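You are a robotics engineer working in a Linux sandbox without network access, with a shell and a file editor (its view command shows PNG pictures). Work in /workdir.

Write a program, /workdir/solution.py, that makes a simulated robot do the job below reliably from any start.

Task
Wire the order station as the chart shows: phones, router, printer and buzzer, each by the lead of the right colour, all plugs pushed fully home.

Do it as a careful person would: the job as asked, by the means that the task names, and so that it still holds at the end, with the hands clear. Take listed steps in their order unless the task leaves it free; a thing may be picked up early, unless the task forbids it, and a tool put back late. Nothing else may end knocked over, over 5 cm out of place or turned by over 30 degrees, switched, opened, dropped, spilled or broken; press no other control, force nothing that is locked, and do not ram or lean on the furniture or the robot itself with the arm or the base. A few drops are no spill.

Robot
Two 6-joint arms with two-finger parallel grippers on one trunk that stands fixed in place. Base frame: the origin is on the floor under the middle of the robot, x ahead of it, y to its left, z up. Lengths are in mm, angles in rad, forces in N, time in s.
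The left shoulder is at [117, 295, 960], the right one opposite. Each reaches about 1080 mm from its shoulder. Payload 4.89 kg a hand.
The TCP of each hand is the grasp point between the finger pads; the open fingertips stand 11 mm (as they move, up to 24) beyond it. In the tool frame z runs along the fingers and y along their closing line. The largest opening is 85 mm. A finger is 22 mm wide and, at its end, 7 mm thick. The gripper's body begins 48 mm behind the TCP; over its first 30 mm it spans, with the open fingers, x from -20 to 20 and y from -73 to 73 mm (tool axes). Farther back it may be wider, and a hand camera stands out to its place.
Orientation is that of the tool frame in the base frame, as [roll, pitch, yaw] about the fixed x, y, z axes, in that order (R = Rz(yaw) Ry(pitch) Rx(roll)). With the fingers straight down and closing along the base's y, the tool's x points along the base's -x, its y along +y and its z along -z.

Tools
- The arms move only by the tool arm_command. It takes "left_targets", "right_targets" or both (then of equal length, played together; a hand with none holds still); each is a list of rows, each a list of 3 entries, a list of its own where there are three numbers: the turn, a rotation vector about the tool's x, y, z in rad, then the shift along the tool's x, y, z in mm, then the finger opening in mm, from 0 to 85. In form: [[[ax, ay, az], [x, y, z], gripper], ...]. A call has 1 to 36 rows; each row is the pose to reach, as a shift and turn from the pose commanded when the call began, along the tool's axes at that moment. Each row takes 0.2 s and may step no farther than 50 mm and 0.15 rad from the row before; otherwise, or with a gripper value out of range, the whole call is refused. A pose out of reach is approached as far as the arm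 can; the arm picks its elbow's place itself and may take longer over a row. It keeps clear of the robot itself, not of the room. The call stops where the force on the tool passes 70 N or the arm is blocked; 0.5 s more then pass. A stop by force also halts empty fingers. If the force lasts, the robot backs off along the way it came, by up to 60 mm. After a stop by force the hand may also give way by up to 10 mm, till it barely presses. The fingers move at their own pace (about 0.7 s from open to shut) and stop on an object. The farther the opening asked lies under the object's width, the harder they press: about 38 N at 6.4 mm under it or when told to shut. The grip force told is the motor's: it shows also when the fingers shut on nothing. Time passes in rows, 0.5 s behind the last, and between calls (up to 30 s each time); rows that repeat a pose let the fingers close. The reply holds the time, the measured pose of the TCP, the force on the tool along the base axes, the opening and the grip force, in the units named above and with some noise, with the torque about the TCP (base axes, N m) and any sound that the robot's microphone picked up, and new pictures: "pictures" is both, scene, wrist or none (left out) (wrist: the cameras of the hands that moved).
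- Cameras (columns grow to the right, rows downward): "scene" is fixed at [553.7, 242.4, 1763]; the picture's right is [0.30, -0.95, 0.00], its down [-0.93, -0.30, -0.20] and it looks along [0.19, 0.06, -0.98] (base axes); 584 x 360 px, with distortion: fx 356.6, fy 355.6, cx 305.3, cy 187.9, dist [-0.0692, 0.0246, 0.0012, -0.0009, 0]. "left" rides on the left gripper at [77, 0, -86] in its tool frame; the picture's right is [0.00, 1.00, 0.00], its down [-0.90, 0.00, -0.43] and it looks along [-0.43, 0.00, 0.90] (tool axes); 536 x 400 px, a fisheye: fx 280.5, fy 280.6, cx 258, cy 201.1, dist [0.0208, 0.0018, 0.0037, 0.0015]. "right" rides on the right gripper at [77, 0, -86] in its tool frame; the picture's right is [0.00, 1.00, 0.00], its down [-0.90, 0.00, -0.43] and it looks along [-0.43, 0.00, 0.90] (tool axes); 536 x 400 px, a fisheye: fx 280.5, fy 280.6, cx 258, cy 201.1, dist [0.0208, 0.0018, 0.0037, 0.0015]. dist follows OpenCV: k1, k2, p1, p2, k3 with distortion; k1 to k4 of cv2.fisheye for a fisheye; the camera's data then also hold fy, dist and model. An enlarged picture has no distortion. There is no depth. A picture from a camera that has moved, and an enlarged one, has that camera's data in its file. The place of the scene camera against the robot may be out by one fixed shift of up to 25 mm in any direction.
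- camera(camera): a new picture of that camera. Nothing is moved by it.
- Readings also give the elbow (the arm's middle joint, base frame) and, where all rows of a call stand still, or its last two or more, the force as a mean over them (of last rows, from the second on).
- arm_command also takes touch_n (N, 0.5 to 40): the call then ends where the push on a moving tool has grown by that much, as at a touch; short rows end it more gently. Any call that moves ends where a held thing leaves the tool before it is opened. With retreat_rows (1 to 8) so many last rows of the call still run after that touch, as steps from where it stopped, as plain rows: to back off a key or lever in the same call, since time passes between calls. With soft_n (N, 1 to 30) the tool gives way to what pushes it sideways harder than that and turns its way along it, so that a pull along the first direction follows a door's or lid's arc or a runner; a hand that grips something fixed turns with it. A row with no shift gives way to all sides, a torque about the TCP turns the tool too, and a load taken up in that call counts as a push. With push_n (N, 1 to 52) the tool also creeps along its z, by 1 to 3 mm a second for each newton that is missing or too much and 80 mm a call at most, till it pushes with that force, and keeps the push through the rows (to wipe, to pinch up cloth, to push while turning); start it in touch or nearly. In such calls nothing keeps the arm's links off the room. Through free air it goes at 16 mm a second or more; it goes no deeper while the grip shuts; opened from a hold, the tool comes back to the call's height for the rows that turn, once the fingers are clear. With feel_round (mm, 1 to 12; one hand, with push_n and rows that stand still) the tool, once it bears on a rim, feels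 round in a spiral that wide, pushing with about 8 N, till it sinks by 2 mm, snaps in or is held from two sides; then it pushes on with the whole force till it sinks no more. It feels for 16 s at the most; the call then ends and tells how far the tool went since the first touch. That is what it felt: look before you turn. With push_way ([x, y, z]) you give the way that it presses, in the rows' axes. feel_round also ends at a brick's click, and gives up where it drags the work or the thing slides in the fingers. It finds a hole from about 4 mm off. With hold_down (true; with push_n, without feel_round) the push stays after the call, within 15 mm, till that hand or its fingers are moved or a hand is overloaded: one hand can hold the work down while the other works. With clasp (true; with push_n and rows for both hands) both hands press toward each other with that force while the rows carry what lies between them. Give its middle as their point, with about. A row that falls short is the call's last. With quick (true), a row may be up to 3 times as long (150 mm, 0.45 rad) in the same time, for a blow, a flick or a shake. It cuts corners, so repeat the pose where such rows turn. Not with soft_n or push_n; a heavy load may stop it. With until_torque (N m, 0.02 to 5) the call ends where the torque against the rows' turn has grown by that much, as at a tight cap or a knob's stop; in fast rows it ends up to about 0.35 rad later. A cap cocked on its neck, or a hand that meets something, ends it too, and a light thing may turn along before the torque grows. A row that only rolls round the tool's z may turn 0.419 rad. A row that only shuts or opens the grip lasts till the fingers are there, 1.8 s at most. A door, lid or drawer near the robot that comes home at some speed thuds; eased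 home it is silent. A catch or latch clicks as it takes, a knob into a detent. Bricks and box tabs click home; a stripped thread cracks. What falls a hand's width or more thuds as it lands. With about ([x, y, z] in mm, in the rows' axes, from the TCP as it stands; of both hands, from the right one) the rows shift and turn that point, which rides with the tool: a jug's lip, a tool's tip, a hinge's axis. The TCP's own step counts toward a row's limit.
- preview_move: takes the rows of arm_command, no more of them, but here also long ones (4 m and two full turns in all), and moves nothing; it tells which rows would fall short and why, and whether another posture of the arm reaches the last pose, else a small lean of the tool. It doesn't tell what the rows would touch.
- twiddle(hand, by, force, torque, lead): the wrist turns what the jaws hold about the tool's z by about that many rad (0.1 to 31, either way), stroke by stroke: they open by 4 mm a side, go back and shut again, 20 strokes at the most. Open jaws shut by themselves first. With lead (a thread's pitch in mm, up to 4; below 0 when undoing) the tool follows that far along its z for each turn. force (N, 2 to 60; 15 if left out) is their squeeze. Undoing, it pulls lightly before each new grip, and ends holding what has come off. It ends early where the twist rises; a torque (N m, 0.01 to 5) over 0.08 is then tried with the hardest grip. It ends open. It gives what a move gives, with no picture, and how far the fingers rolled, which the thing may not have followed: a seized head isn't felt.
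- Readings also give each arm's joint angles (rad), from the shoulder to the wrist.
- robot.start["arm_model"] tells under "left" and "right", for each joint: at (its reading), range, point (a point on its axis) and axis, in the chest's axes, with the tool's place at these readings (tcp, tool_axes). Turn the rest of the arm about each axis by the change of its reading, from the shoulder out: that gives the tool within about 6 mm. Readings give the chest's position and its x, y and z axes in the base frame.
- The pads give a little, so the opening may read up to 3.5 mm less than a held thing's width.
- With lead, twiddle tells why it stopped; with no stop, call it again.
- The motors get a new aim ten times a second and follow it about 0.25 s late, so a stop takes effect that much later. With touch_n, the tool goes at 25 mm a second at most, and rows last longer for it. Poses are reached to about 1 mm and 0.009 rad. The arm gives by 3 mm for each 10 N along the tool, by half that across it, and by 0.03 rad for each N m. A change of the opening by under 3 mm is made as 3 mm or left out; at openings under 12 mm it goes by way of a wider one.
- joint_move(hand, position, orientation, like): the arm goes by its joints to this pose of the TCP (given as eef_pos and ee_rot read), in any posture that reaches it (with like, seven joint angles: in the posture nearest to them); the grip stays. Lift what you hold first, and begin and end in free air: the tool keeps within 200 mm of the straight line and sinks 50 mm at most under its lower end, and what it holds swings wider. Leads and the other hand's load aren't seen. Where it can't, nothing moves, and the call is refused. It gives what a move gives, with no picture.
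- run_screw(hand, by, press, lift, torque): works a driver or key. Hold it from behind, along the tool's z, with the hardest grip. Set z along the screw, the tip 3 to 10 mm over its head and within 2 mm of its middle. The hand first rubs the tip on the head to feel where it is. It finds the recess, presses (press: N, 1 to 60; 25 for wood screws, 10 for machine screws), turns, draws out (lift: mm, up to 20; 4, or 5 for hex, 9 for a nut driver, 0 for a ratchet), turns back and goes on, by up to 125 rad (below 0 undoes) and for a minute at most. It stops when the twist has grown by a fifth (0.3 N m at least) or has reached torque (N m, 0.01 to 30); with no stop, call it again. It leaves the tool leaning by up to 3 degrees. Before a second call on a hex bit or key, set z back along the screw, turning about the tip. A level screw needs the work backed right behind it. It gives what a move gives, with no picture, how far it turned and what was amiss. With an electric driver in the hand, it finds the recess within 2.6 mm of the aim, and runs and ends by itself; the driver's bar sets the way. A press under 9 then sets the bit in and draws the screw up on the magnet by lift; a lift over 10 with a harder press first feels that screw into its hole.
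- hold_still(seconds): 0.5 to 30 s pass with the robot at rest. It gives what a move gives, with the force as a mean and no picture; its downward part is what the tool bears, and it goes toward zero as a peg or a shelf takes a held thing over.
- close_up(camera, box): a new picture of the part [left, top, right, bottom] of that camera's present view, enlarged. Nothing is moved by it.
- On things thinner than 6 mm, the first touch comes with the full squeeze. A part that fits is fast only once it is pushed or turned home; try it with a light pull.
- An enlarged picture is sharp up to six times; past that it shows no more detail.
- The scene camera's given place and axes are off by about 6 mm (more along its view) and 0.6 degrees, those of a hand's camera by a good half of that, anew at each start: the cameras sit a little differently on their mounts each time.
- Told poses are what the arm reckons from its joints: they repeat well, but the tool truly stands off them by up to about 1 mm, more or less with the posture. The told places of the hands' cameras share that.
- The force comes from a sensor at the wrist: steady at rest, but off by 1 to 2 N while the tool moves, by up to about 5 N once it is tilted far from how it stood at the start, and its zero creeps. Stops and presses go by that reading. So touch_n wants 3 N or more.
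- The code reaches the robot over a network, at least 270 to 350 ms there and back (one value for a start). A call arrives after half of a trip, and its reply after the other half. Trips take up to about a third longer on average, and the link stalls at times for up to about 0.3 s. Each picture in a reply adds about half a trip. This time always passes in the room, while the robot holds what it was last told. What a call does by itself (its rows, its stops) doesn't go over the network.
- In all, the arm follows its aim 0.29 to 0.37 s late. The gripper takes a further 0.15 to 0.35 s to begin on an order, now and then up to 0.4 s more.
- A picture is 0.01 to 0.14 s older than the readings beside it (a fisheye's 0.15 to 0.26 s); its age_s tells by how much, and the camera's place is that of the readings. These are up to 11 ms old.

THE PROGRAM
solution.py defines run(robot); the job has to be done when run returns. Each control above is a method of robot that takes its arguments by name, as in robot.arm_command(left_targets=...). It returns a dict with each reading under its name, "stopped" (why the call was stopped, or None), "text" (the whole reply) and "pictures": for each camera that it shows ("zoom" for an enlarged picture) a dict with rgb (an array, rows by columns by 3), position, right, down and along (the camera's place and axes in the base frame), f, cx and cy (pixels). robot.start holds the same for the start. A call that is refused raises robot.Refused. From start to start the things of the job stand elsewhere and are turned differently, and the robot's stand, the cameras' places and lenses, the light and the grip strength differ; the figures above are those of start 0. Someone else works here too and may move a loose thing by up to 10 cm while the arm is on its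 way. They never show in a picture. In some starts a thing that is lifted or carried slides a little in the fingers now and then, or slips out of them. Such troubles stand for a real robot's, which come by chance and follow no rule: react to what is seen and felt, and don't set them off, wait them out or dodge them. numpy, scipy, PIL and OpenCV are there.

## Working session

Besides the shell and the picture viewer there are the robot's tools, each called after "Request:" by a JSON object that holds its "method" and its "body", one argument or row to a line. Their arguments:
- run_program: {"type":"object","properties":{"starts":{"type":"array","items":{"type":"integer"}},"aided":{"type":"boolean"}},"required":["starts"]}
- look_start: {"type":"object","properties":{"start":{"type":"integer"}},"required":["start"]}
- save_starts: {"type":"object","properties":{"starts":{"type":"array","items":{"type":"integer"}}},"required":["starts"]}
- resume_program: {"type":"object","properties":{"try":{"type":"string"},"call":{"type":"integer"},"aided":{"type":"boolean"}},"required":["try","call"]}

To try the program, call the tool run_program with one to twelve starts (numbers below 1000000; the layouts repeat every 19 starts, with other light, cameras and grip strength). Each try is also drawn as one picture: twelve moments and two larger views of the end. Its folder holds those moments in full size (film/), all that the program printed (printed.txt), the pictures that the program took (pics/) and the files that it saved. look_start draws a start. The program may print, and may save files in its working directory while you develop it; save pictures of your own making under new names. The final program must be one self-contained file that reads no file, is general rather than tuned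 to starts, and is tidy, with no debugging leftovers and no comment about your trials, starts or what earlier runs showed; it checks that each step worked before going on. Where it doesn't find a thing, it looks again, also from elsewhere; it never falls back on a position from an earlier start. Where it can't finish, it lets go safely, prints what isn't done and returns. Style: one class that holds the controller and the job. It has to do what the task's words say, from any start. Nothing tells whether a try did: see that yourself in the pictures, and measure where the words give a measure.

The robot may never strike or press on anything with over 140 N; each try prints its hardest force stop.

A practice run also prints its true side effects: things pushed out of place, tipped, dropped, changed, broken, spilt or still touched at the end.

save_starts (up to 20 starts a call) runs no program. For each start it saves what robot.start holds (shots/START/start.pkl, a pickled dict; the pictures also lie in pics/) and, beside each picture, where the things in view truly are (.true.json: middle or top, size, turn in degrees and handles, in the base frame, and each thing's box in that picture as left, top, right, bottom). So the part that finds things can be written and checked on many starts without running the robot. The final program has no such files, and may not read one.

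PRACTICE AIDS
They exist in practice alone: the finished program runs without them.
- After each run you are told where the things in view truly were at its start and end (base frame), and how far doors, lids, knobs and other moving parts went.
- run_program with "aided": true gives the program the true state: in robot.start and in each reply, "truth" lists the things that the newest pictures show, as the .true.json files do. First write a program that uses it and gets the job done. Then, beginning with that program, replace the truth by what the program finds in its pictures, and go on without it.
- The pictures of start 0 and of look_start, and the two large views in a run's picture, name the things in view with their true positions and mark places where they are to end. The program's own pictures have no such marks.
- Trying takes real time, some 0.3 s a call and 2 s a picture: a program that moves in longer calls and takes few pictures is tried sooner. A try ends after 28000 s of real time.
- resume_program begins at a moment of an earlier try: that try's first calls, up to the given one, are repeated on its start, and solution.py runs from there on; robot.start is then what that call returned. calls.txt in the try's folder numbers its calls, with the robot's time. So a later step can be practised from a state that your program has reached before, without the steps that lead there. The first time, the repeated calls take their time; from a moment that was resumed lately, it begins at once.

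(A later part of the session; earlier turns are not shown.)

Request:
{"method": "run_program", "body": {
  "starts": [92,99,103,104,108,109,110,114,117,131,132,145]
}}

```text
start 92: the program ran to its end; ended at 554 s after 263 calls; force stops 0; side effects: none; picture: runs/029_start92/film.png
truly, at the start (base frame, mm): green lead middle [717.0, 569.0, 742.0]; green plug middle [763.0, 690.0, 745.0], turned -11.0 degrees; green plug middle [719.0, 697.0, 744.0], turned -11.0 degrees; yellow lead middle [579.0, 524.0, 734.0]; yellow plug middle [672.0, 612.0, 745.0], turned -37.0 degrees; yellow plug middle [636.0, 638.0, 744.0], turned -37.0 degrees; pink lead middle [764.0, 306.0, 742.0]; pink plug middle [766.0, 435.0, 745.0], turned 9.0 degrees; pink plug middle [722.0, 427.0, 744.0], turned 9.0 degrees; black lead middle [673.0, 314.0, 742.0]; black plug middle [686.0, 442.0, 746.0], turned 4.0 degrees; black plug middle [642.0, 439.0, 746.0], turned 4.0 degrees; blue lead middle [702.0, 20.0, 742.0]; blue plug middle [755.0, 139.0, 746.0], turned -15.0 degrees; blue plug middle [713.0, 150.0, 746.0], turned -15.0 degrees; white lead middle [630.0, -5.0, 742.0]
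truly, at the end (base frame, mm): green lead middle [705.0, 518.0, 763.0]; green plug middle [800.0, 365.0, 780.0], turned -90.0 degrees; green plug middle [799.0, 675.0, 780.0], turned -90.0 degrees; yellow lead middle [693.0, 454.0, 760.0]; yellow plug middle [800.0, 325.0, 780.0], turned -90.0 degrees; yellow plug middle [799.0, 583.0, 780.0], turned -90.0 degrees; pink lead middle [677.0, 445.0, 756.0]; pink plug middle [800.0, 405.0, 780.0], turned -90.0 degrees; pink plug middle [799.0, 491.0, 780.0], turned -90.0 degrees; black lead middle [676.0, 246.0, 758.0]; black plug middle [801.0, 222.0, 780.0], turned -90.0 degrees; black plug middle [801.0, 285.0, 779.0], turned -90.0 degrees; blue lead middle [677.0, 127.0, 757.0]; blue plug middle [802.0, 102.0, 780.0], turned -90.0 degrees; blue plug middle [803.0, 174.0, 780.0], turned -90.0 degrees; white lead middle [676.0, 13.0, 759.0]
All twelve plugs are home.

start 99: the program ran to its end; ended at 627 s after 295 calls; force stops 0; side effects: none; picture: runs/029_start99/film.png
truly, at the start (base frame, mm): green lead middle [850.0, 502.0, 742.0]; green plug middle [811.0, 627.0, 745.0], turned 40.0 degrees; green plug middle [777.0, 598.0, 744.0], turned 40.0 degrees; yellow lead middle [646.0, 400.0, 740.0]; yellow plug middle [726.0, 502.0, 745.0], turned -28.0 degrees; yellow plug middle [686.0, 521.0, 744.0], turned -28.0 degrees; pink lead middle [791.0, 153.0, 742.0]; pink plug middle [830.0, 276.0, 745.0], turned -8.0 degrees; pink plug middle [786.0, 281.0, 744.0], turned -8.0 degrees; black lead middle [678.0, 179.0, 742.0]; black plug middle [746.0, 289.0, 746.0], turned -22.0 degrees; black plug middle [705.0, 305.0, 746.0], turned -22.0 degrees; blue lead middle [755.0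, -158.0, 742.0]; blue plug middle [821.0, -46.0, 746.0], turned -22.0 degrees; blue plug middle [780.0, -29.0, 746.0], turned -22.0 degrees; white lead middle [685.0, -146.0, 742.0]
truly, at the end (base frame, mm): green lead middle [762.0, 415.0, 770.0]; green plug middle [850.0, 265.0, 780.0], turned -90.0 degrees; green plug middle [849.0, 575.0, 780.0], turned 90.0 degrees; yellow lead middle [743.0, 357.0, 759.0]; yellow plug middle [850.0, 225.0, 780.0], turned -90.0 degrees; yellow plug middle [849.0, 483.0, 780.0], turned -90.0 degrees; pink lead middle [727.0, 347.0, 757.0]; pink plug middle [850.0, 305.0, 780.0], turned -90.0 degrees; pink plug middle [849.0, 391.0, 780.0], turned -90.0 degrees; black lead middle [725.0, 151.0, 758.0]; black plug middle [851.0, 122.0, 780.0], turned -90.0 degrees; black plug middle [851.0, 185.0, 779.0], turned -90.0 degrees; blue lead middle [726.0, 41.0, 758.0]; blue plug middle [852.0, 2.0, 780.0], turned -90.0 degrees; blue plug middle [852.0, 74.0, 780.0], turned -90.0 degrees; white lead middle [728.0, -87.0, 755.0]
All twelve plugs are home.

start 103: the program ran to its end; ended at 693 s after 314 calls; force stops 0; side effects: none; picture: runs/029_start103/film.png
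truly, at the start (base frame, mm): green lead middle [802.0, 495.0, 742.0]; green plug middle [855.0, 613.0, 745.0], turned -14.0 degrees; green plug middle [812.0, 623.0, 744.0], turned -14.0 degrees; yellow lead middle [695.0, 531.0, 742.0]; yellow plug middle [751.0, 647.0, 745.0], turned -16.0 degrees; yellow plug middle [708.0, 658.0, 744.0], turned -16.0 degrees; pink lead middle [730.0, 106.0, 742.0]; pink plug middle [797.0, 216.0, 745.0], turned -22.0 degrees; pink plug middle [756.0, 231.0, 744.0], turned -22.0 degrees; black lead middle [667.0, 204.0, 742.0]; black plug middle [719.0, 322.0, 746.0], turned -13.0 degrees; black plug middle [676.0, 333.0, 746.0], turned -13.0 degrees; blue lead middle [794.0, -129.0, 744.0]; blue plug middle [816.0, -1.0, 746.0], turned 3.0 degrees; blue plug middle [772.0, 0.0, 746.0], turned 4.0 degrees; white lead middle [763.0, -146.0, 743.0]
truly, at the end (base frame, mm): green lead middle [755.0, 418.0, 763.0]; green plug middle [850.0, 265.0, 780.0], turned -90.0 degrees; green plug middle [849.0, 575.0, 780.0], turned -90.0 degrees; yellow lead middle [743.0, 354.0, 759.0]; yellow plug middle [850.0, 225.0, 780.0], turned -90.0 degrees; yellow plug middle [849.0, 483.0, 780.0], turned -90.0 degrees; pink lead middle [727.0, 345.0, 756.0]; pink plug middle [850.0, 305.0, 780.0], turned -90.0 degrees; pink plug middle [849.0, 391.0, 780.0], turned -90.0 degrees; black lead middle [726.0, 160.0, 758.0]; black plug middle [851.0, 122.0, 780.0], turned -90.0 degrees; black plug middle [851.0, 185.0, 779.0], turned -90.0 degrees; blue lead middle [741.0, -7.0, 757.0]; blue plug middle [852.0, 2.0, 780.0], turned -90.0 degrees; blue plug middle [852.0, 74.0, 780.0], turned -90.0 degrees; white lead middle [733.0, -62.0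, 758.0]
All twelve plugs are home.

start 104: the program ran to its end; ended at 711 s after 316 calls; force stops 0; side effects: none; picture: runs/029_start104/film.png
truly, at the start (base frame, mm): green lead middle [774.0, 611.0, 742.0]; green plug middle [818.0, 732.0, 745.0], turned -10.0 degrees; green plug middle [775.0, 739.0, 744.0], turned -10.0 degrees; yellow lead middle [689.0, 633.0, 742.0]; yellow plug middle [725.0, 757.0, 745.0], turned -6.0 degrees; yellow plug middle [681.0, 760.0, 744.0], turned -6.0 degrees; pink lead middle [699.0, 287.0, 742.0]; pink plug middle [761.0, 401.0, 745.0], turned -19.0 degrees; pink plug middle [719.0, 414.0, 744.0], turned -19.0 degrees; black lead middle [693.0, 210.0, 744.0]; black plug middle [686.0, 298.0, 746.0], turned -23.0 degrees; black plug middle [646.0, 315.0, 746.0], turned -23.0 degrees; blue lead middle [715.0, -65.0, 742.0]; blue plug middle [771.0, 53.0, 746.0], turned -16.0 degrees; blue plug middle [728.0, 65.0, 746.0], turned -16.0 degrees; white lead middle [637.0, 11.0, 742.0]
truly, at the end (base frame, mm): green lead middle [705.0, 518.0, 763.0]; green plug middle [800.0, 365.0, 780.0], turned -90.0 degrees; green plug middle [799.0, 675.0, 780.0], turned -90.0 degrees; yellow lead middle [693.0, 454.0, 759.0]; yellow plug middle [800.0, 325.0, 779.0], turned -91.0 degrees; yellow plug middle [799.0, 583.0, 780.0], turned -90.0 degrees; pink lead middle [677.0, 446.0, 756.0]; pink plug middle [800.0, 405.0, 780.0], turned -90.0 degrees; pink plug middle [799.0, 491.0, 780.0], turned -90.0 degrees; black lead middle [726.0, 188.0, 760.0]; black plug middle [801.0, 222.0, 780.0], turned -90.0 degrees; black plug middle [801.0, 285.0, 780.0], turned -90.0 degrees; blue lead middle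 [676.0, 138.0, 759.0]; blue plug middle [803.0, 102.0, 780.0], turned -90.0 degrees; blue plug middle [803.0, 174.0, 780.0], turned -90.0 degrees; white lead middle [680.0, 14.0, 753.0]
All twelve plugs are home.

start 108: the program ran to its end; ended at 702 s after 315 calls; force stops 0; side effects: none; picture: runs/029_start108/film.png
truly, at the start (base frame, mm): green lead middle [863.0, 557.0, 742.0]; green plug middle [914.0, 672.0, 745.0], turned 33.0 degrees; green plug middle [877.0, 647.0, 744.0], turned 33.0 degrees; yellow lead middle [667.0, 473.0, 742.0]; yellow plug middle [733.0, 583.0, 745.0], turned -21.0 degrees; yellow plug middle [692.0, 598.0, 744.0], turned -21.0 degrees; pink lead middle [772.0, 175.0, 742.0]; pink plug middle [809.0, 299.0, 745.0], turned -7.0 degrees; pink plug middle [765.0, 302.0, 744.0], turned -7.0 degrees; black lead middle [693.0, 184.0, 742.0]; black plug middle [730.0, 308.0, 746.0], turned -7.0 degrees; black plug middle [686.0, 313.0, 746.0], turned -7.0 degrees; blue lead middle [686.0, -77.0, 742.0]; blue plug middle [760.0, 31.0, 746.0], turned -25.0 degrees; blue plug middle [720.0, 49.0, 746.0], turned -25.0 degrees; white lead middle [792.0, -203.0, 742.0]
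truly, at the end (base frame, mm): green lead middle [762.0, 432.0, 761.0]; green plug middle [850.0, 265.0, 780.0], turned -90.0 degrees; green plug middle [849.0, 575.0, 780.0], turned -90.0 degrees; yellow lead middle [743.0, 353.0, 759.0]; yellow plug middle [850.0, 225.0, 780.0], turned -90.0 degrees; yellow plug middle [849.0, 483.0, 780.0], turned -90.0 degrees; pink lead middle [727.0, 350.0, 755.0]; pink plug middle [850.0, 305.0, 780.0], turned -90.0 degrees; pink plug middle [849.0, 391.0, 780.0], turned -90.0 degrees; black lead middle [725.0, 152.0, 758.0]; black plug middle [851.0, 122.0, 780.0], turned -90.0 degrees; black plug middle [851.0, 185.0, 780.0], turned -90.0 degrees; blue lead middle [726.0, 40.0, 758.0]; blue plug middle [852.0, 2.0, 780.0], turned -90.0 degrees; blue plug middle [852.0, 74.0, 780.0], turned -90.0 degrees; white lead middle [726.0, -88.0, 758.0]
All twelve plugs are home.

start 109: the program ran to its end; ended at 1265 s after 582 calls; force stops 0; side effects: none; picture: runs/029_start109/film.png
truly, at the start (base frame, mm): green lead middle [888.0, -226.0, 742.0]; green plug middle [1002.0, -167.0, 745.0], turned -53.0 degrees; green plug middle [975.0, -133.0, 744.0], turned -53.0 degrees; yellow lead middle [683.0, -187.0, 742.0]; yellow plug middle [806.0, -146.0, 745.0], turned -62.0 degrees; yellow plug middle [784.0, -108.0, 744.0], turned -62.0 degrees; pink lead middle [597.0, -488.0, 742.0]; pink plug middle [689.0, -395.0, 745.0], turned -29.0 degrees; pink plug middle [650.0, -375.0, 745.0], turned -29.0 degrees; black lead middle [608.0, -346.0, 742.0]; black plug middle [738.0, -353.0, 746.0], turned -79.0 degrees; black plug middle [729.0, -310.0, 746.0], turned -79.0 degrees; blue lead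 middle [386.0, -648.0, 742.0]; blue plug middle [501.0, -585.0, 746.0], turned -52.0 degrees; blue plug middle [474.0, -550.0, 746.0], turned -52.0 degrees; white lead middle [323.0, -601.0, 742.0]
truly, at the end (base frame, mm): green lead middle [759.0, -238.0, 763.0]; green plug middle [718.0, -414.0, 780.0], turned -135.0 degrees; green plug middle [937.0, -193.0, 780.0], turned -135.0 degrees; yellow lead middle [704.0, -276.0, 760.0]; yellow plug middle [690.0, -442.0, 780.0], turned -135.0 degrees; yellow plug middle [872.0, -259.0, 780.0], turned -135.0 degrees; pink lead middle [696.0, -262.0, 755.0]; pink plug middle [747.0, -385.0, 780.0], turned -135.0 degrees; pink plug middle [807.0, -324.0, 780.0], turned -135.0 degrees; black lead middle [561.0, -396.0, 758.0]; black plug middle [617.0, -515.0, 780.0], turned -135.0 degrees; black plug middle [662.0, -470.0, 780.0], turned -135.0 degrees; blue lead middle [473.0, -483.0, 758.0]; blue plug middle [534.0, -601.0, 780.0], turned -135.0 degrees; blue plug middle [585.0, -550.0, 780.0], turned -135.0 degrees; white lead middle [381.0, -574.0, 759.0]
All twelve plugs are home.

start 110: the program ran to its end; ended at 696 s after 312 calls; force stops 0; side effects: none; picture: runs/029_start110/film.png
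truly, at the start (base frame, mm): green lead middle [816.0, -185.0, 742.0]; green plug middle [938.0, -157.0, 745.0], turned -75.0 degrees; green plug middle [925.0, -115.0, 744.0], turned -75.0 degrees; yellow lead middle [717.0, -192.0, 742.0]; yellow plug middle [825.0, -136.0, 745.0], turned -48.0 degrees; yellow plug middle [794.0, -104.0, 744.0], turned -48.0 degrees; pink lead middle [617.0, -521.0, 779.0]; pink plug middle [669.0, -420.0, 745.0], turned -15.0 degrees; pink plug middle [626.0, -410.0, 744.0], turned -15.0 degrees; black lead middle [596.0, -384.0, 742.0]; black plug middle [694.0, -301.0, 746.0], turned -40.0 degrees; black plug middle [661.0, -273.0, 746.0], turned -40.0 degrees; blue lead middle [453.0, -653.0, 742.0]; blue plug middle [548.0, -559.0, 746.0], turned -27.0 degrees; blue plug middle [508.0, -539.0, 746.0], turned -27.0 degrees; white lead middle [353.0, -579.0, 742.0]
truly, at the end (base frame, mm): green lead middle [757.0, -242.0, 761.0]; green plug middle [718.0, -414.0, 780.0], turned -135.0 degrees; green plug middle [937.0, -193.0, 780.0], turned -135.0 degrees; yellow lead middle [721.0, -268.0, 758.0]; yellow plug middle [690.0, -442.0, 780.0], turned -135.0 degrees; yellow plug middle [872.0, -259.0, 780.0], turned -135.0 degrees; pink lead middle [669.0, -342.0, 762.0]; pink plug middle [747.0, -385.0, 780.0], turned -135.0 degrees; pink plug middle [806.0, -324.0, 780.0], turned -135.0 degrees; black lead middle [597.0, -382.0, 761.0]; black plug middle [617.0, -515.0, 780.0], turned -135.0 degrees; black plug middle [662.0, -470.0, 780.0], turned -135.0 degrees; blue lead middle [547.0, -464.0, 763.0]; blue plug middle [534.0, -601.0, 780.0], turned -135.0 degrees; blue plug middle [585.0, -550.0, 780.0], turned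 -135.0 degrees; white lead middle [382.0, -574.0, 758.0]
All twelve plugs are home.

start 114: the program ran to its end; ended at 629 s after 284 calls; force stops 0; side effects: none; picture: runs/029_start114/film.png
truly, at the start (base frame, mm): green lead middle [765.0, 518.0, 742.0]; green plug middle [795.0, 638.0, 745.0], turned 24.0 degrees; green plug middle [755.0, 619.0, 744.0], turned 24.0 degrees; yellow lead middle [639.0, 493.0, 742.0]; yellow plug middle [691.0, 611.0, 745.0], turned -14.0 degrees; yellow plug middle [648.0, 621.0, 744.0], turned -14.0 degrees; pink lead middle [762.0, 224.0, 743.0]; pink plug middle [739.0, 352.0, 745.0], turned 18.0 degrees; pink plug middle [701.0, 335.0, 745.0], turned 20.0 degrees; black lead middle [739.0, 303.0, 743.0]; black plug middle [767.0, 428.0, 746.0], turned 1.0 degrees; black plug middle [723.0, 431.0, 746.0], turned -4.0 degrees; blue lead middle [725.0, -25.0, 742.0]; blue plug middle [774.0, 96.0, 746.0], turned -12.0 degrees; blue plug middle [731.0, 105.0, 746.0], turned -12.0 degrees; white lead middle [639.0, -2.0, 742.0]
truly, at the end (base frame, mm): green lead middle [706.0, 522.0, 759.0]; green plug middle [800.0, 365.0, 780.0], turned -90.0 degrees; green plug middle [799.0, 675.0, 780.0], turned -90.0 degrees; yellow lead middle [693.0, 453.0, 759.0]; yellow plug middle [800.0, 325.0, 780.0], turned -90.0 degrees; yellow plug middle [799.0, 583.0, 780.0], turned -90.0 degrees; pink lead middle [739.0, 369.0, 764.0]; pink plug middle [800.0, 405.0, 780.0], turned 90.0 degrees; pink plug middle [799.0, 489.0, 780.0], turned -84.0 degrees; black lead middle [723.0, 276.0, 757.0]; black plug middle [801.0, 222.0, 780.0], turned -90.0 degrees; black plug middle [801.0, 285.0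, 780.0], turned -90.0 degrees; blue lead middle [676.0, 143.0, 758.0]; blue plug middle [803.0, 102.0, 780.0], turned -90.0 degrees; blue plug middle [802.0, 174.0, 780.0], turned -90.0 degrees; white lead middle [676.0, 14.0, 759.0]
All twelve plugs are home.

start 117: the program ran to its end; ended at 736 s after 336 calls; force stops 0; side effects: none; picture: runs/029_start117/film.png
truly, at the start (base frame, mm): green lead middle [708.0, 676.0, 745.0]; green plug middle [775.0, 783.0, 745.0], turned -21.0 degrees; green plug middle [734.0, 798.0, 744.0], turned -21.0 degrees; yellow lead middle [686.0, 579.0, 742.0]; yellow plug middle [688.0, 709.0, 745.0], turned 9.0 degrees; yellow plug middle [645.0, 700.0, 744.0], turned 9.0 degrees; pink lead middle [727.0, 235.0, 742.0]; pink plug middle [767.0, 358.0, 745.0], turned -8.0 degrees; pink plug middle [723.0, 363.0, 744.0], turned -8.0 degrees; black lead middle [612.0, 293.0, 742.0]; black plug middle [669.0, 408.0, 746.0], turned -16.0 degrees; black plug middle [627.0, 421.0, 746.0], turned -16.0 degrees; blue lead middle [716.0, 53.0, 743.0]; blue plug middle [760.0, 175.0, 746.0], turned -10.0 degrees; blue plug middle [717.0, 182.0, 746.0], turned -10.0 degrees; white lead middle [744.0, -39.0, 742.0]
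truly, at the end (base frame, mm): green lead middle [704.0, 569.0, 762.0]; green plug middle [800.0, 415.0, 780.0], turned -90.0 degrees; green plug middle [799.0, 725.0, 780.0], turned -90.0 degrees; yellow lead middle [692.0, 503.0, 760.0]; yellow plug middle [800.0, 375.0, 779.0], turned -90.0 degrees; yellow plug middle [799.0, 633.0, 780.0], turned -90.0 degrees; pink lead middle [677.0, 492.0, 755.0]; pink plug middle [800.0, 455.0, 780.0], turned -90.0 degrees; pink plug middle [799.0, 541.0, 780.0], turned -90.0 degrees; black lead middle [676.0, 309.0, 758.0]; black plug middle [801.0, 272.0, 780.0], turned -90.0 degrees; black plug middle [801.0, 335.0, 780.0], turned -90.0 degrees; blue lead middle [680.0, 172.0, 757.0]; blue plug middle [803.0, 152.0, 780.0], turned -90.0 degrees; blue plug middle [802.0, 224.0, 780.0], turned -90.0 degrees; white lead middle [678.0, 74.0, 758.0]
All twelve plugs are home.

start 131: the program ran to its end; ended at 722 s after 328 calls; force stops 0; side effects: none; picture: runs/029_start131/film.png
truly, at the start (base frame, mm): green lead middle [716.0, 487.0, 743.0]; green plug middle [768.0, 605.0, 745.0], turned -14.0 degrees; green plug middle [724.0, 614.0, 744.0], turned -14.0 degrees; yellow lead middle [754.0, 559.0, 742.0]; yellow plug middle [798.0, 680.0, 745.0], turned -10.0 degrees; yellow plug middle [755.0, 687.0, 744.0], turned -10.0 degrees; pink lead middle [739.0, 160.0, 742.0]; pink plug middle [768.0, 268.0, 745.0], turned -16.0 degrees; pink plug middle [725.0, 279.0, 744.0], turned -16.0 degrees; black lead middle [635.0, 264.0, 742.0]; black plug middle [709.0, 370.0, 746.0], turned -25.0 degrees; black plug middle [669.0, 388.0, 746.0], turned -26.0 degrees; blue lead middle [742.0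, -67.0, 742.0]; blue plug middle [750.0, 64.0, 746.0], turned 6.0 degrees; blue plug middle [707.0, 59.0, 746.0], turned 6.0 degrees; white lead middle [643.0, -47.0, 742.0]
truly, at the end (base frame, mm): green lead middle [706.0, 468.0, 761.0]; green plug middle [800.0, 315.0, 780.0], turned -90.0 degrees; green plug middle [799.0, 625.0, 780.0], turned -89.0 degrees; yellow lead middle [693.0, 404.0, 758.0]; yellow plug middle [800.0, 275.0, 780.0], turned -90.0 degrees; yellow plug middle [799.0, 533.0, 780.0], turned -90.0 degrees; pink lead middle [688.0, 381.0, 755.0]; pink plug middle [800.0, 355.0, 780.0], turned -90.0 degrees; pink plug middle [799.0, 441.0, 780.0], turned -90.0 degrees; black lead middle [676.0, 207.0, 758.0]; black plug middle [801.0, 172.0, 780.0], turned -90.0 degrees; black plug middle [801.0, 235.0, 780.0], turned -90.0 degrees; blue lead middle [676.0, 94.0, 758.0]; blue plug middle [803.0, 52.0, 780.0], turned -90.0 degrees; blue plug middle [802.0, 124.0, 780.0], turned -90.0 degrees; white lead middle [676.0, -42.0, 759.0]
All twelve plugs are home.

start 132: the program ran to its end; ended at 651 s after 297 calls; force stops 0; side effects: none; picture: runs/029_start132/film.png
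truly, at the start (base frame, mm): green lead middle [747.0, 360.0, 742.0]; green plug middle [765.0, 488.0, 745.0], turned 2.0 degrees; green plug middle [721.0, 485.0, 744.0], turned 2.0 degrees; yellow lead middle [697.0, 562.0, 742.0]; yellow plug middle [769.0, 670.0, 745.0], turned -24.0 degrees; yellow plug middle [729.0, 686.0, 744.0], turned -24.0 degrees; pink lead middle [756.0, 82.0, 743.0]; pink plug middle [773.0, 210.0, 745.0], turned 3.0 degrees; pink plug middle [726.0, 207.0, 744.0], turned 4.0 degrees; black lead middle [725.0, 198.0, 743.0]; black plug middle [755.0, 320.0, 747.0], turned 6.0 degrees; black plug middle [710.0, 329.0, 746.0], turned -8.0 degrees; blue lead middle [685.0, -71.0, 743.0]; blue plug middle [753.0, 51.0, 746.0], turned -20.0 degrees; blue plug middle [701.0, 50.0, 746.0], turned -27.0 degrees; white lead middle [611.0, -159.0, 743.0]
truly, at the end (base frame, mm): green lead middle [705.0, 420.0, 760.0]; green plug middle [800.0, 265.0, 779.0], turned -90.0 degrees; green plug middle [799.0, 575.0, 779.0], turned -89.0 degrees; yellow lead middle [694.0, 353.0, 756.0]; yellow plug middle [800.0, 225.0, 779.0], turned -90.0 degrees; yellow plug middle [799.0, 483.0, 780.0], turned -90.0 degrees; pink lead middle [728.0, 273.0, 761.0]; pink plug middle [800.0, 305.0, 780.0], turned -90.0 degrees; pink plug middle [799.0, 391.0, 780.0], turned -90.0 degrees; black lead middle [690.0, 189.0, 768.0]; black plug middle [801.0, 122.0, 780.0], turned -91.0 degrees; black plug middle [801.0, 185.0, 780.0], turned -90.0 degrees; blue lead middle [676.0, 28.0, 758.0]; blue plug middle [802.0, 2.0, 780.0], turned -90.0 degrees; blue plug middle [803.0, 74.0, 780.0], turned -90.0 degrees; white lead middle [676.0, -86.0, 758.0]
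All twelve plugs are home.

start 145: the program ran to its end; ended at 602 s after 277 calls; force stops 0; side effects: none; picture: runs/029_start145/film.png
truly, at the start (base frame, mm): green lead middle [718.0, 582.0, 744.0]; green plug middle [769.0, 700.0, 745.0], turned -7.0 degrees; green plug middle [727.0, 709.0, 745.0], turned -12.0 degrees; yellow lead middle [699.0, 623.0, 744.0]; yellow plug middle [684.0, 748.0, 745.0], turned 18.0 degrees; yellow plug middle [640.0, 739.0, 744.0], turned 11.0 degrees; pink lead middle [731.0, 211.0, 743.0]; pink plug middle [739.0, 320.0, 745.0], turned -3.0 degrees; pink plug middle [695.0, 320.0, 744.0], turned -3.0 degrees; black lead middle [682.0, 316.0, 742.0]; black plug middle [739.0, 432.0, 746.0], turned -16.0 degrees; black plug middle [697.0, 444.0, 746.0], turned -16.0 degrees; blue lead middle [716.0, -17.0, 744.0]; blue plug middle [770.0, 107.0, 746.0], turned -23.0 degrees; blue plug middle [740.0, 103.0, 746.0], turned -21.0 degrees; white lead middle [674.0, 9.0, 742.0]
truly, at the end (base frame, mm): green lead middle [706.0, 519.0, 759.0]; green plug middle [800.0, 365.0, 780.0], turned -90.0 degrees; green plug middle [799.0, 675.0, 780.0], turned -90.0 degrees; yellow lead middle [721.0, 470.0, 772.0]; yellow plug middle [801.0, 325.0, 780.0], turned -90.0 degrees; yellow plug middle [799.0, 583.0, 780.0], turned 90.0 degrees; pink lead middle [700.0, 412.0, 754.0]; pink plug middle [800.0, 405.0, 780.0], turned -90.0 degrees; pink plug middle [799.0, 491.0, 780.0], turned -90.0 degrees; black lead middle [706.0, 316.0, 760.0]; black plug middle [801.0, 222.0, 780.0], turned -90.0 degrees; black plug middle [801.0, 285.0, 780.0], turned -90.0 degrees; blue lead middle [676.0,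 140.0, 758.0]; blue plug middle [803.0, 102.0, 780.0], turned -90.0 degrees; blue plug middle [802.0, 174.0, 780.0], turned -90.0 degrees; white lead middle [676.0, 13.0, 759.0]
All twelve plugs are home.
```

View /workdir/runs/029_start114/film.png

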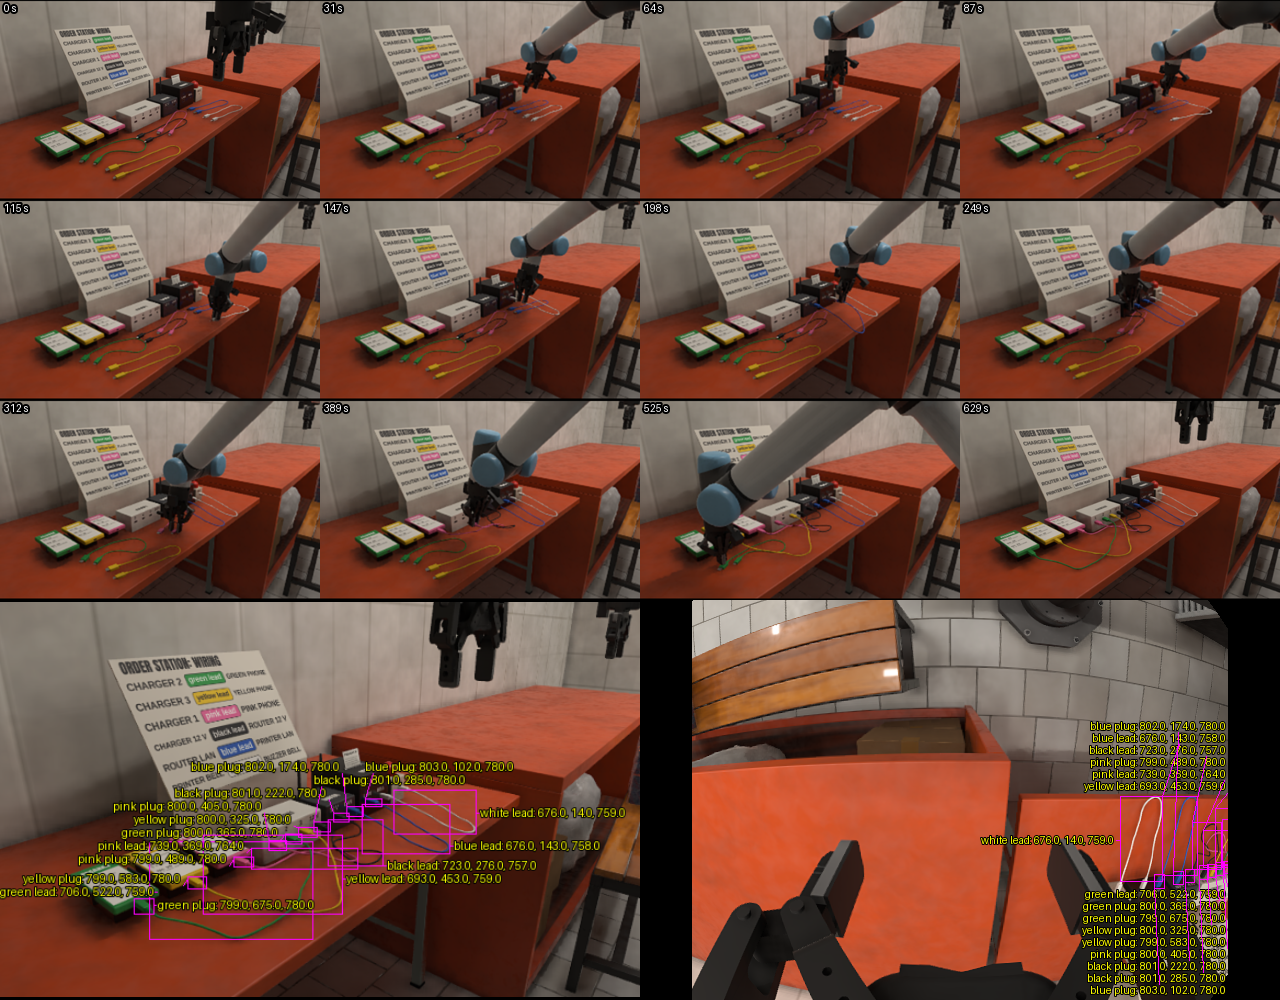

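```bash
cd /workdir && ls runs/029_start114 runs/029_start114/film && ls runs/029_start114/pics | tail -12 && tail -30 runs/029_start114/calls.txt | cut -c1-220 && cat show.py
```

```text
runs/029_start114:
calls.txt
film
film.png
pics
printed.txt
solution.py

runs/029_start114/film:
00_0s.png
01_31s.png
02_64s.png
03_87s.png
04_115s.png
05_147s.png
06_198s.png
07_249s.png
08_312s.png
09_389s.png
10_525s.png
11_629s.png
308_zoom.json
308_zoom.png
315_zoom.json
315_zoom.png
317_zoom.json
317_zoom.png
324_zoom.json
324_zoom.png
327_zoom.json
327_zoom.png
329_zoom.json
329_zoom.png
255 568.3 s arm_command
256 570.5 s arm_command
257 572.2 s arm_command
258 574.0 s arm_command
259 577.1 s arm_command
260 577.5 s close_up
261 580.4 s arm_command
262 580.8 s close_up
263 585.3 s arm_command
264 585.6 s close_up
265 587.1 s arm_command
266 590.6 s arm_command
267 592.4 s arm_command
268 594.1 s arm_command
269 598.6 s arm_command
270 598.9 s close_up
271 601.5 s arm_command
272 601.9 s close_up
273 604.0 s arm_command
274 607.9 s arm_command
275 609.8 s arm_command
276 611.6 s arm_command
277 613.4 s arm_command
278 617.8 s arm_command
279 618.1 s close_up
280 621.5 s arm_command
281 621.8 s close_up
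282 625.3 s arm_command
283 625.6 s close_up
284 628.8 s arm_command
import sys
from viz import *
def load(run,n):
    v=pickle.load(open(f'runs/{run}/v{n:03d}.pkl','rb')); v['rgb']=cv2.imdecode(v['jpg'],1)[...,::-1].copy(); v['paints']=paints(v['rgb']); v['fingers']=hand_mask(v); return v
if __name__=='__main__':
    cols,scale=int(sys.argv[1]),float(sys.argv[2]); ims=[];lab=[]
    for a in sys.argv[3:]:
        if 'start' in a: run=a; continue
        v=load(run,int(a)); ims.append((255*(v['rgb'][...,::-1]/255.)**0.75).astype(np.uint8)); lab.append(run.split('start')[1]+':'+a)
    mont(ims,cols,'v/a.png',scale,lab)
```

```bash
cd /workdir && cat > lastv.py <<'E'
import sys,glob,cv2,numpy as np
run=sys.argv[1]; starts=sys.argv[3:]; S=int(sys.argv[2])
rows=[]
for s in starts:
    fs=sorted(glob.glob(f'runs/{run}_start{s}/pics/*_zoom.png'))[-3:]
    ims=[]
    for f in fs[::-1]:
        im=cv2.imread(f); im=(255*(im/255.)**0.75).astype(np.uint8)
        im=cv2.resize(im,(S,S),interpolation=cv2.INTER_AREA)
        cv2.putText(im,s+':'+f.split('/')[-1][:3],(4,18),0,0.6,(255,255,255),2)
        ims.append(im)
    rows.append(np.hstack(ims))
cv2.imwrite('v/a.png',np.vstack(rows))
E
python3 - <<'E'
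import cv2
im=cv2.imread('/workdir/runs/029_start114/pics/329_zoom.png'); print(im.shape)
E
python3 lastv.py 029 640 114
```

```text
(536, 536, 3)
```

View /workdir/v/a.png

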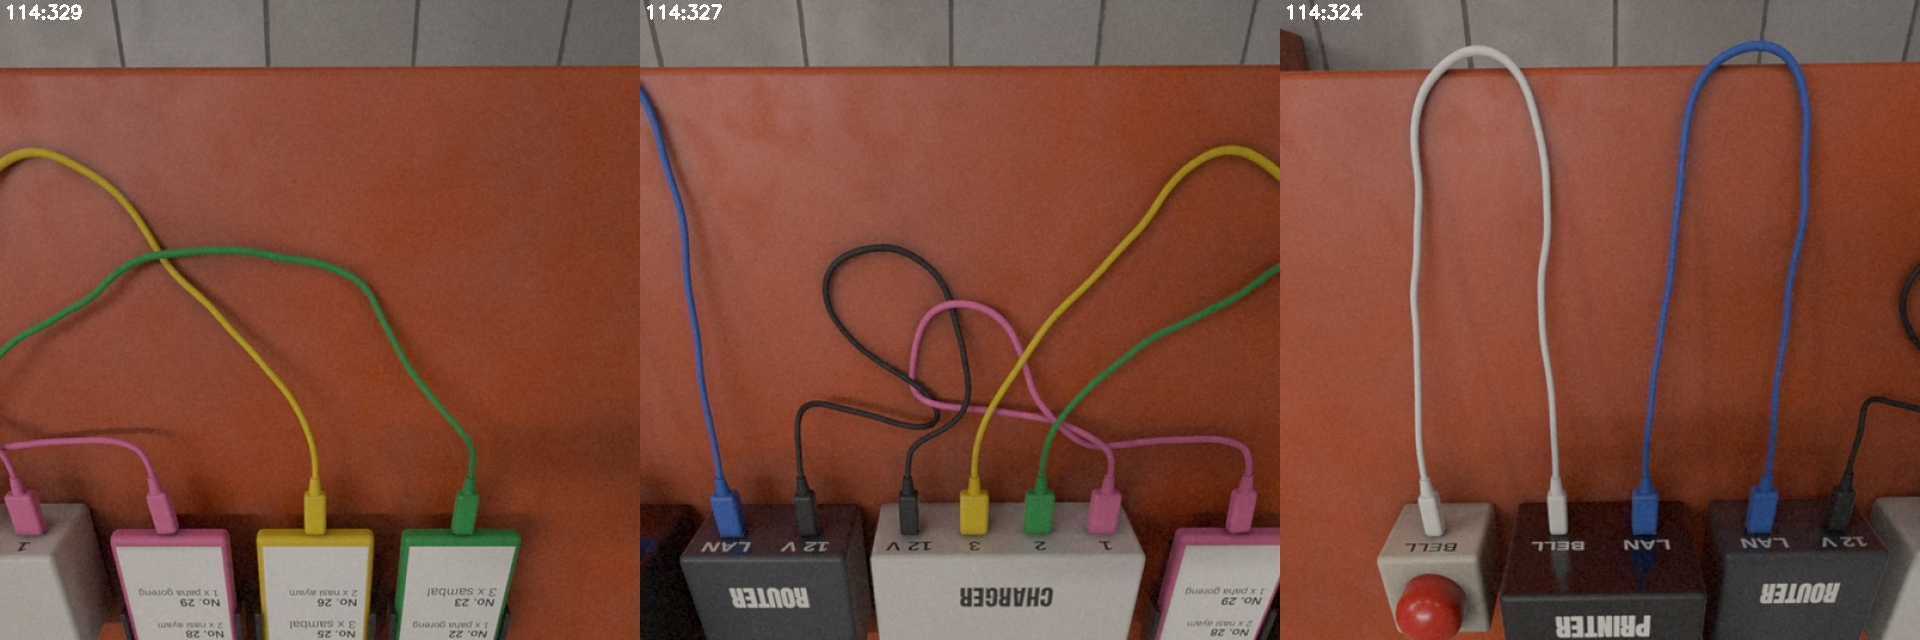

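```bash
cd /workdir && cat > lastv.py <<'E'
import sys,glob,cv2,numpy as np
run=sys.argv[1]; starts=sys.argv[3:]; S=int(sys.argv[2])
rows=[]
for s in starts:
    fs=sorted(glob.glob(f'runs/{run}_start{s}/pics/*_zoom.png'))[-3:]
    ims=[]
    for f in fs:
        im=cv2.imread(f); im=(255*(im/255.)**0.75).astype(np.uint8)
        im=cv2.resize(im,(S,S),interpolation=cv2.INTER_AREA)[int(S*.38):int(S*.95)].copy()
        cv2.putText(im,s+':'+f.split('/')[-1][:3],(4,18),0,0.6,(255,255,255),2)
        ims.append(im)
    rows.append(np.hstack(ims))
cv2.imwrite('v/a.png',np.vstack(rows))
E
python3 lastv.py 029 480 92 99 103 104 108 109; cp v/a.png v/b.png; python3 lastv.py 029 480 110 117 131 132 145
```

```text
(no output)
```

View /workdir/v/b.png

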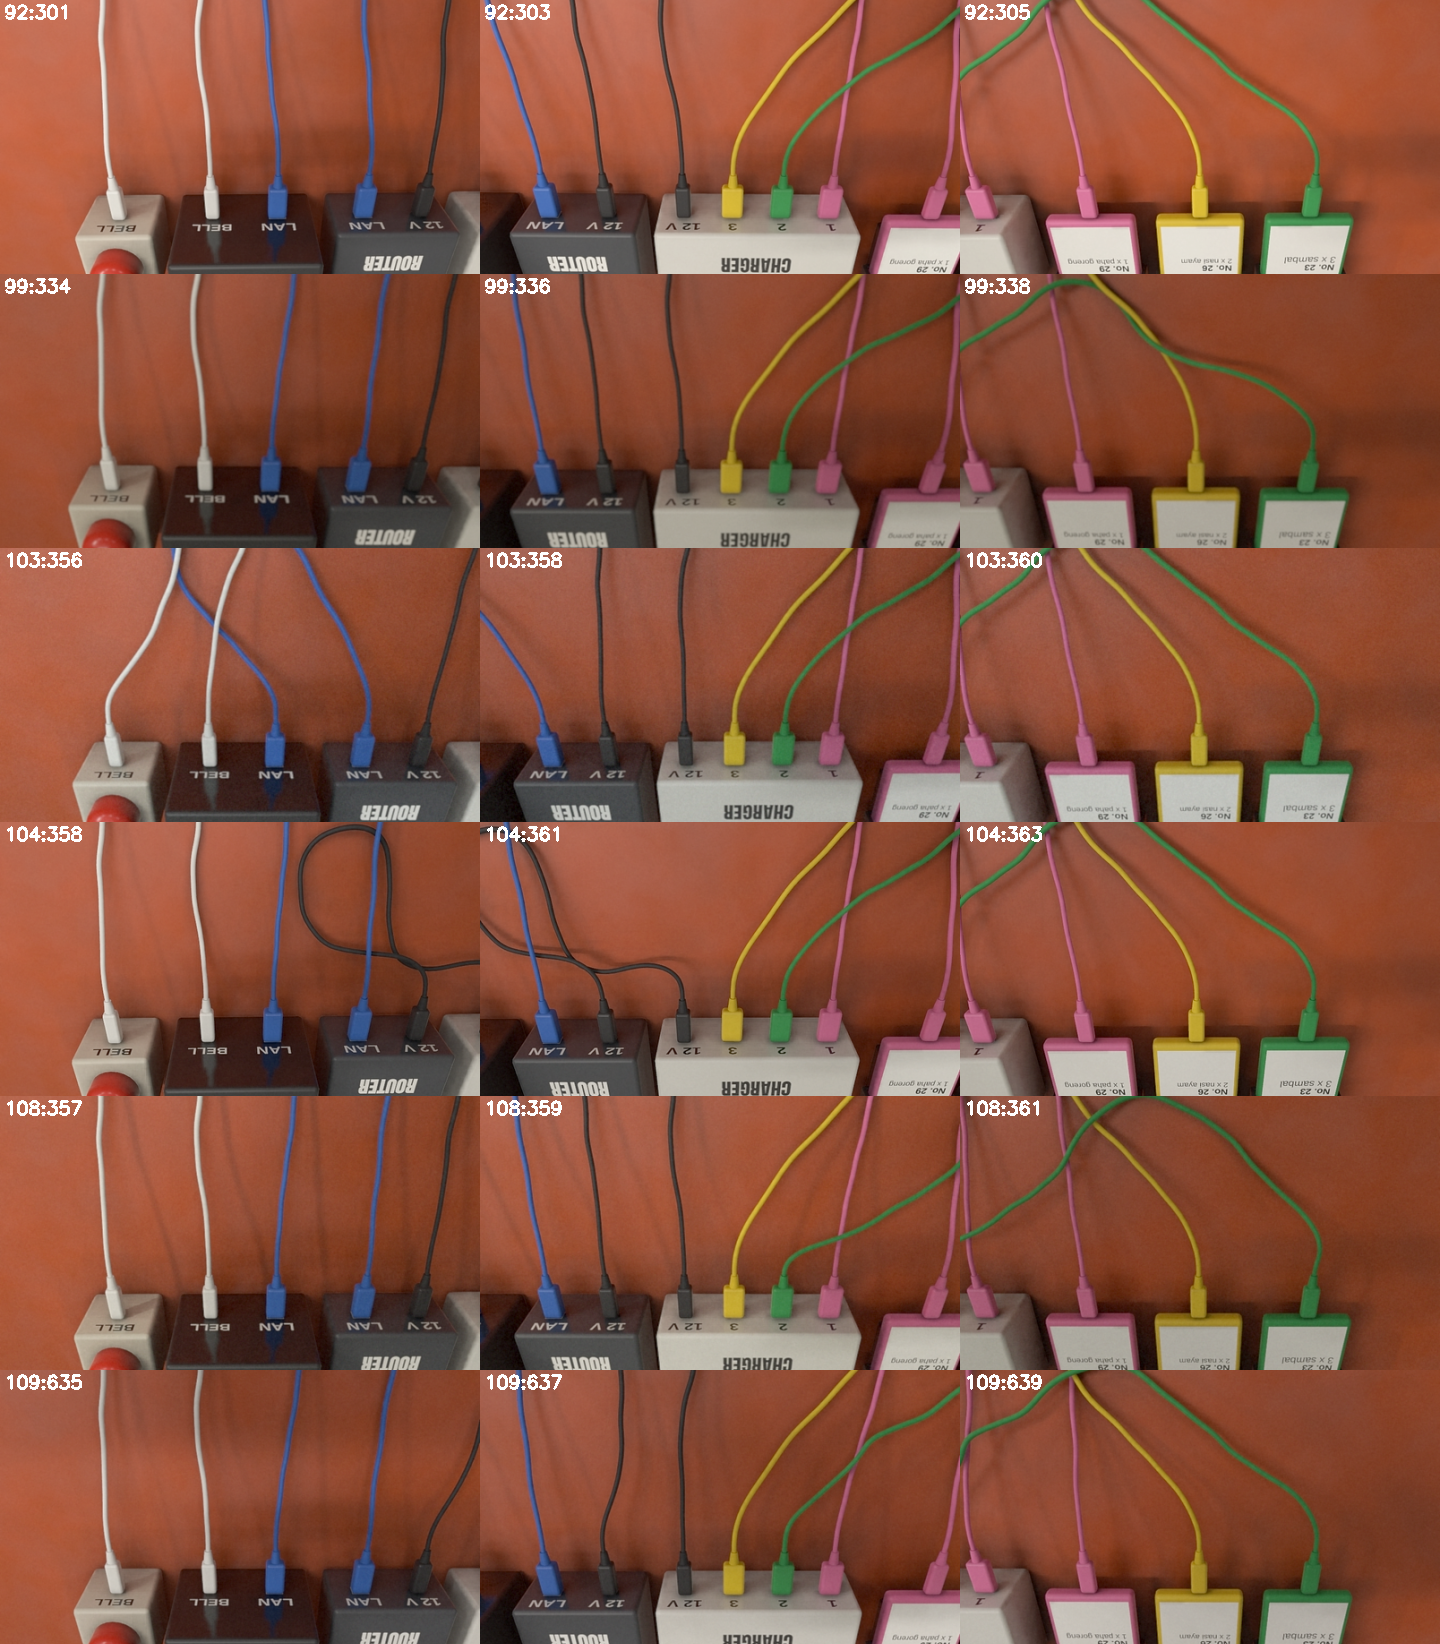

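View /workdir/v/a.png

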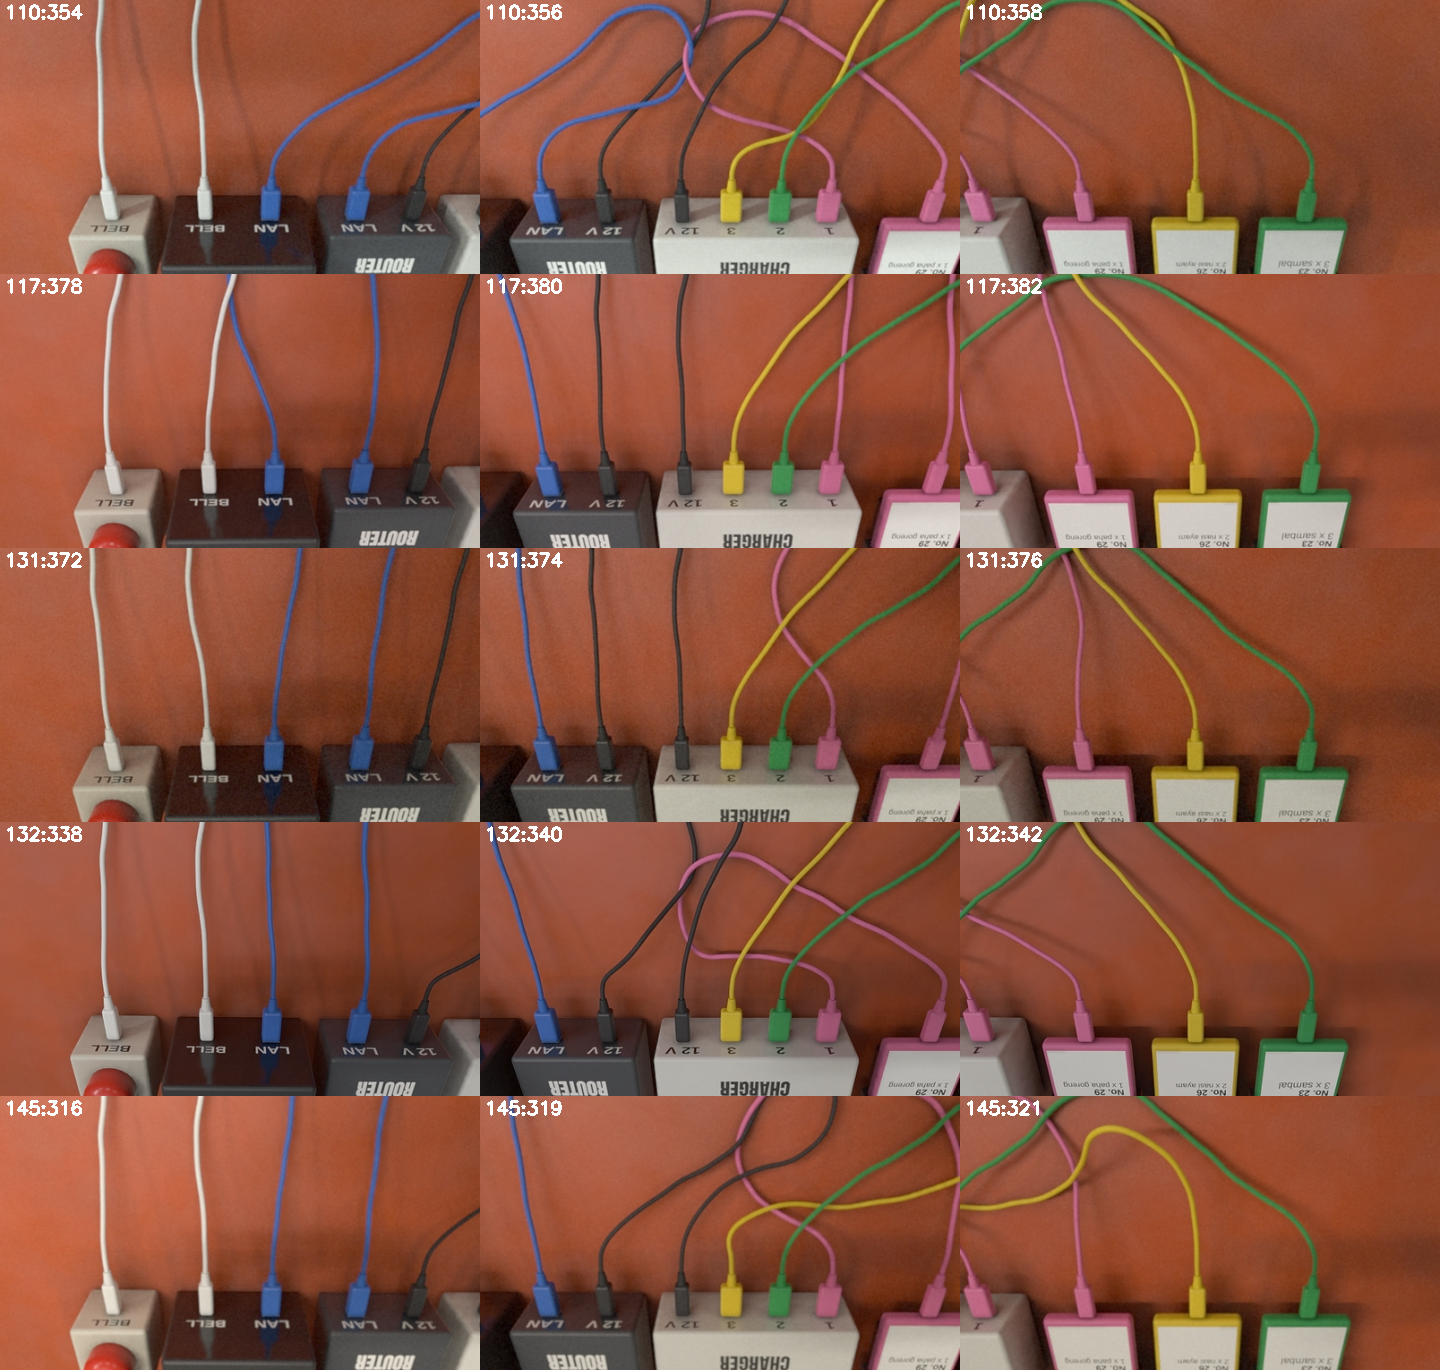

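```bash
cd /workdir && cat > allv.py <<'E'
import sys,glob,cv2,numpy as np
run=sys.argv[1]; a,b=int(sys.argv[2]),int(sys.argv[3]); S=int(sys.argv[4]); C=int(sys.argv[5])
fs=[f for f in sorted(glob.glob(f'runs/{run}/pics/*_zoom.png')) if a<=int(f.split('/')[-1][:3])<=b]
ims=[]
for f in fs:
    im=cv2.imread(f); im=(255*(im/255.)**0.75).astype(np.uint8)
    im=cv2.resize(im,(S,S),interpolation=cv2.INTER_AREA)
    cv2.putText(im,f.split('/')[-1][:3],(3,13),0,0.45,(255,255,255),1)
    ims.append(im)
while len(ims)%C: ims.append(np.zeros_like(ims[0]))
cv2.imwrite('v/a.png',np.vstack([np.hstack(ims[i:i+C]) for i in range(0,len(ims),C)]))
print(len(fs))
E
ls runs/029_start109/pics/*_zoom.png | wc -l; python3 allv.py 029_start109 30 700 118 16; cp v/a.png v/b.png; python3 allv.py 029_start114 285 330 300 5
```

```text
174
165
12
```

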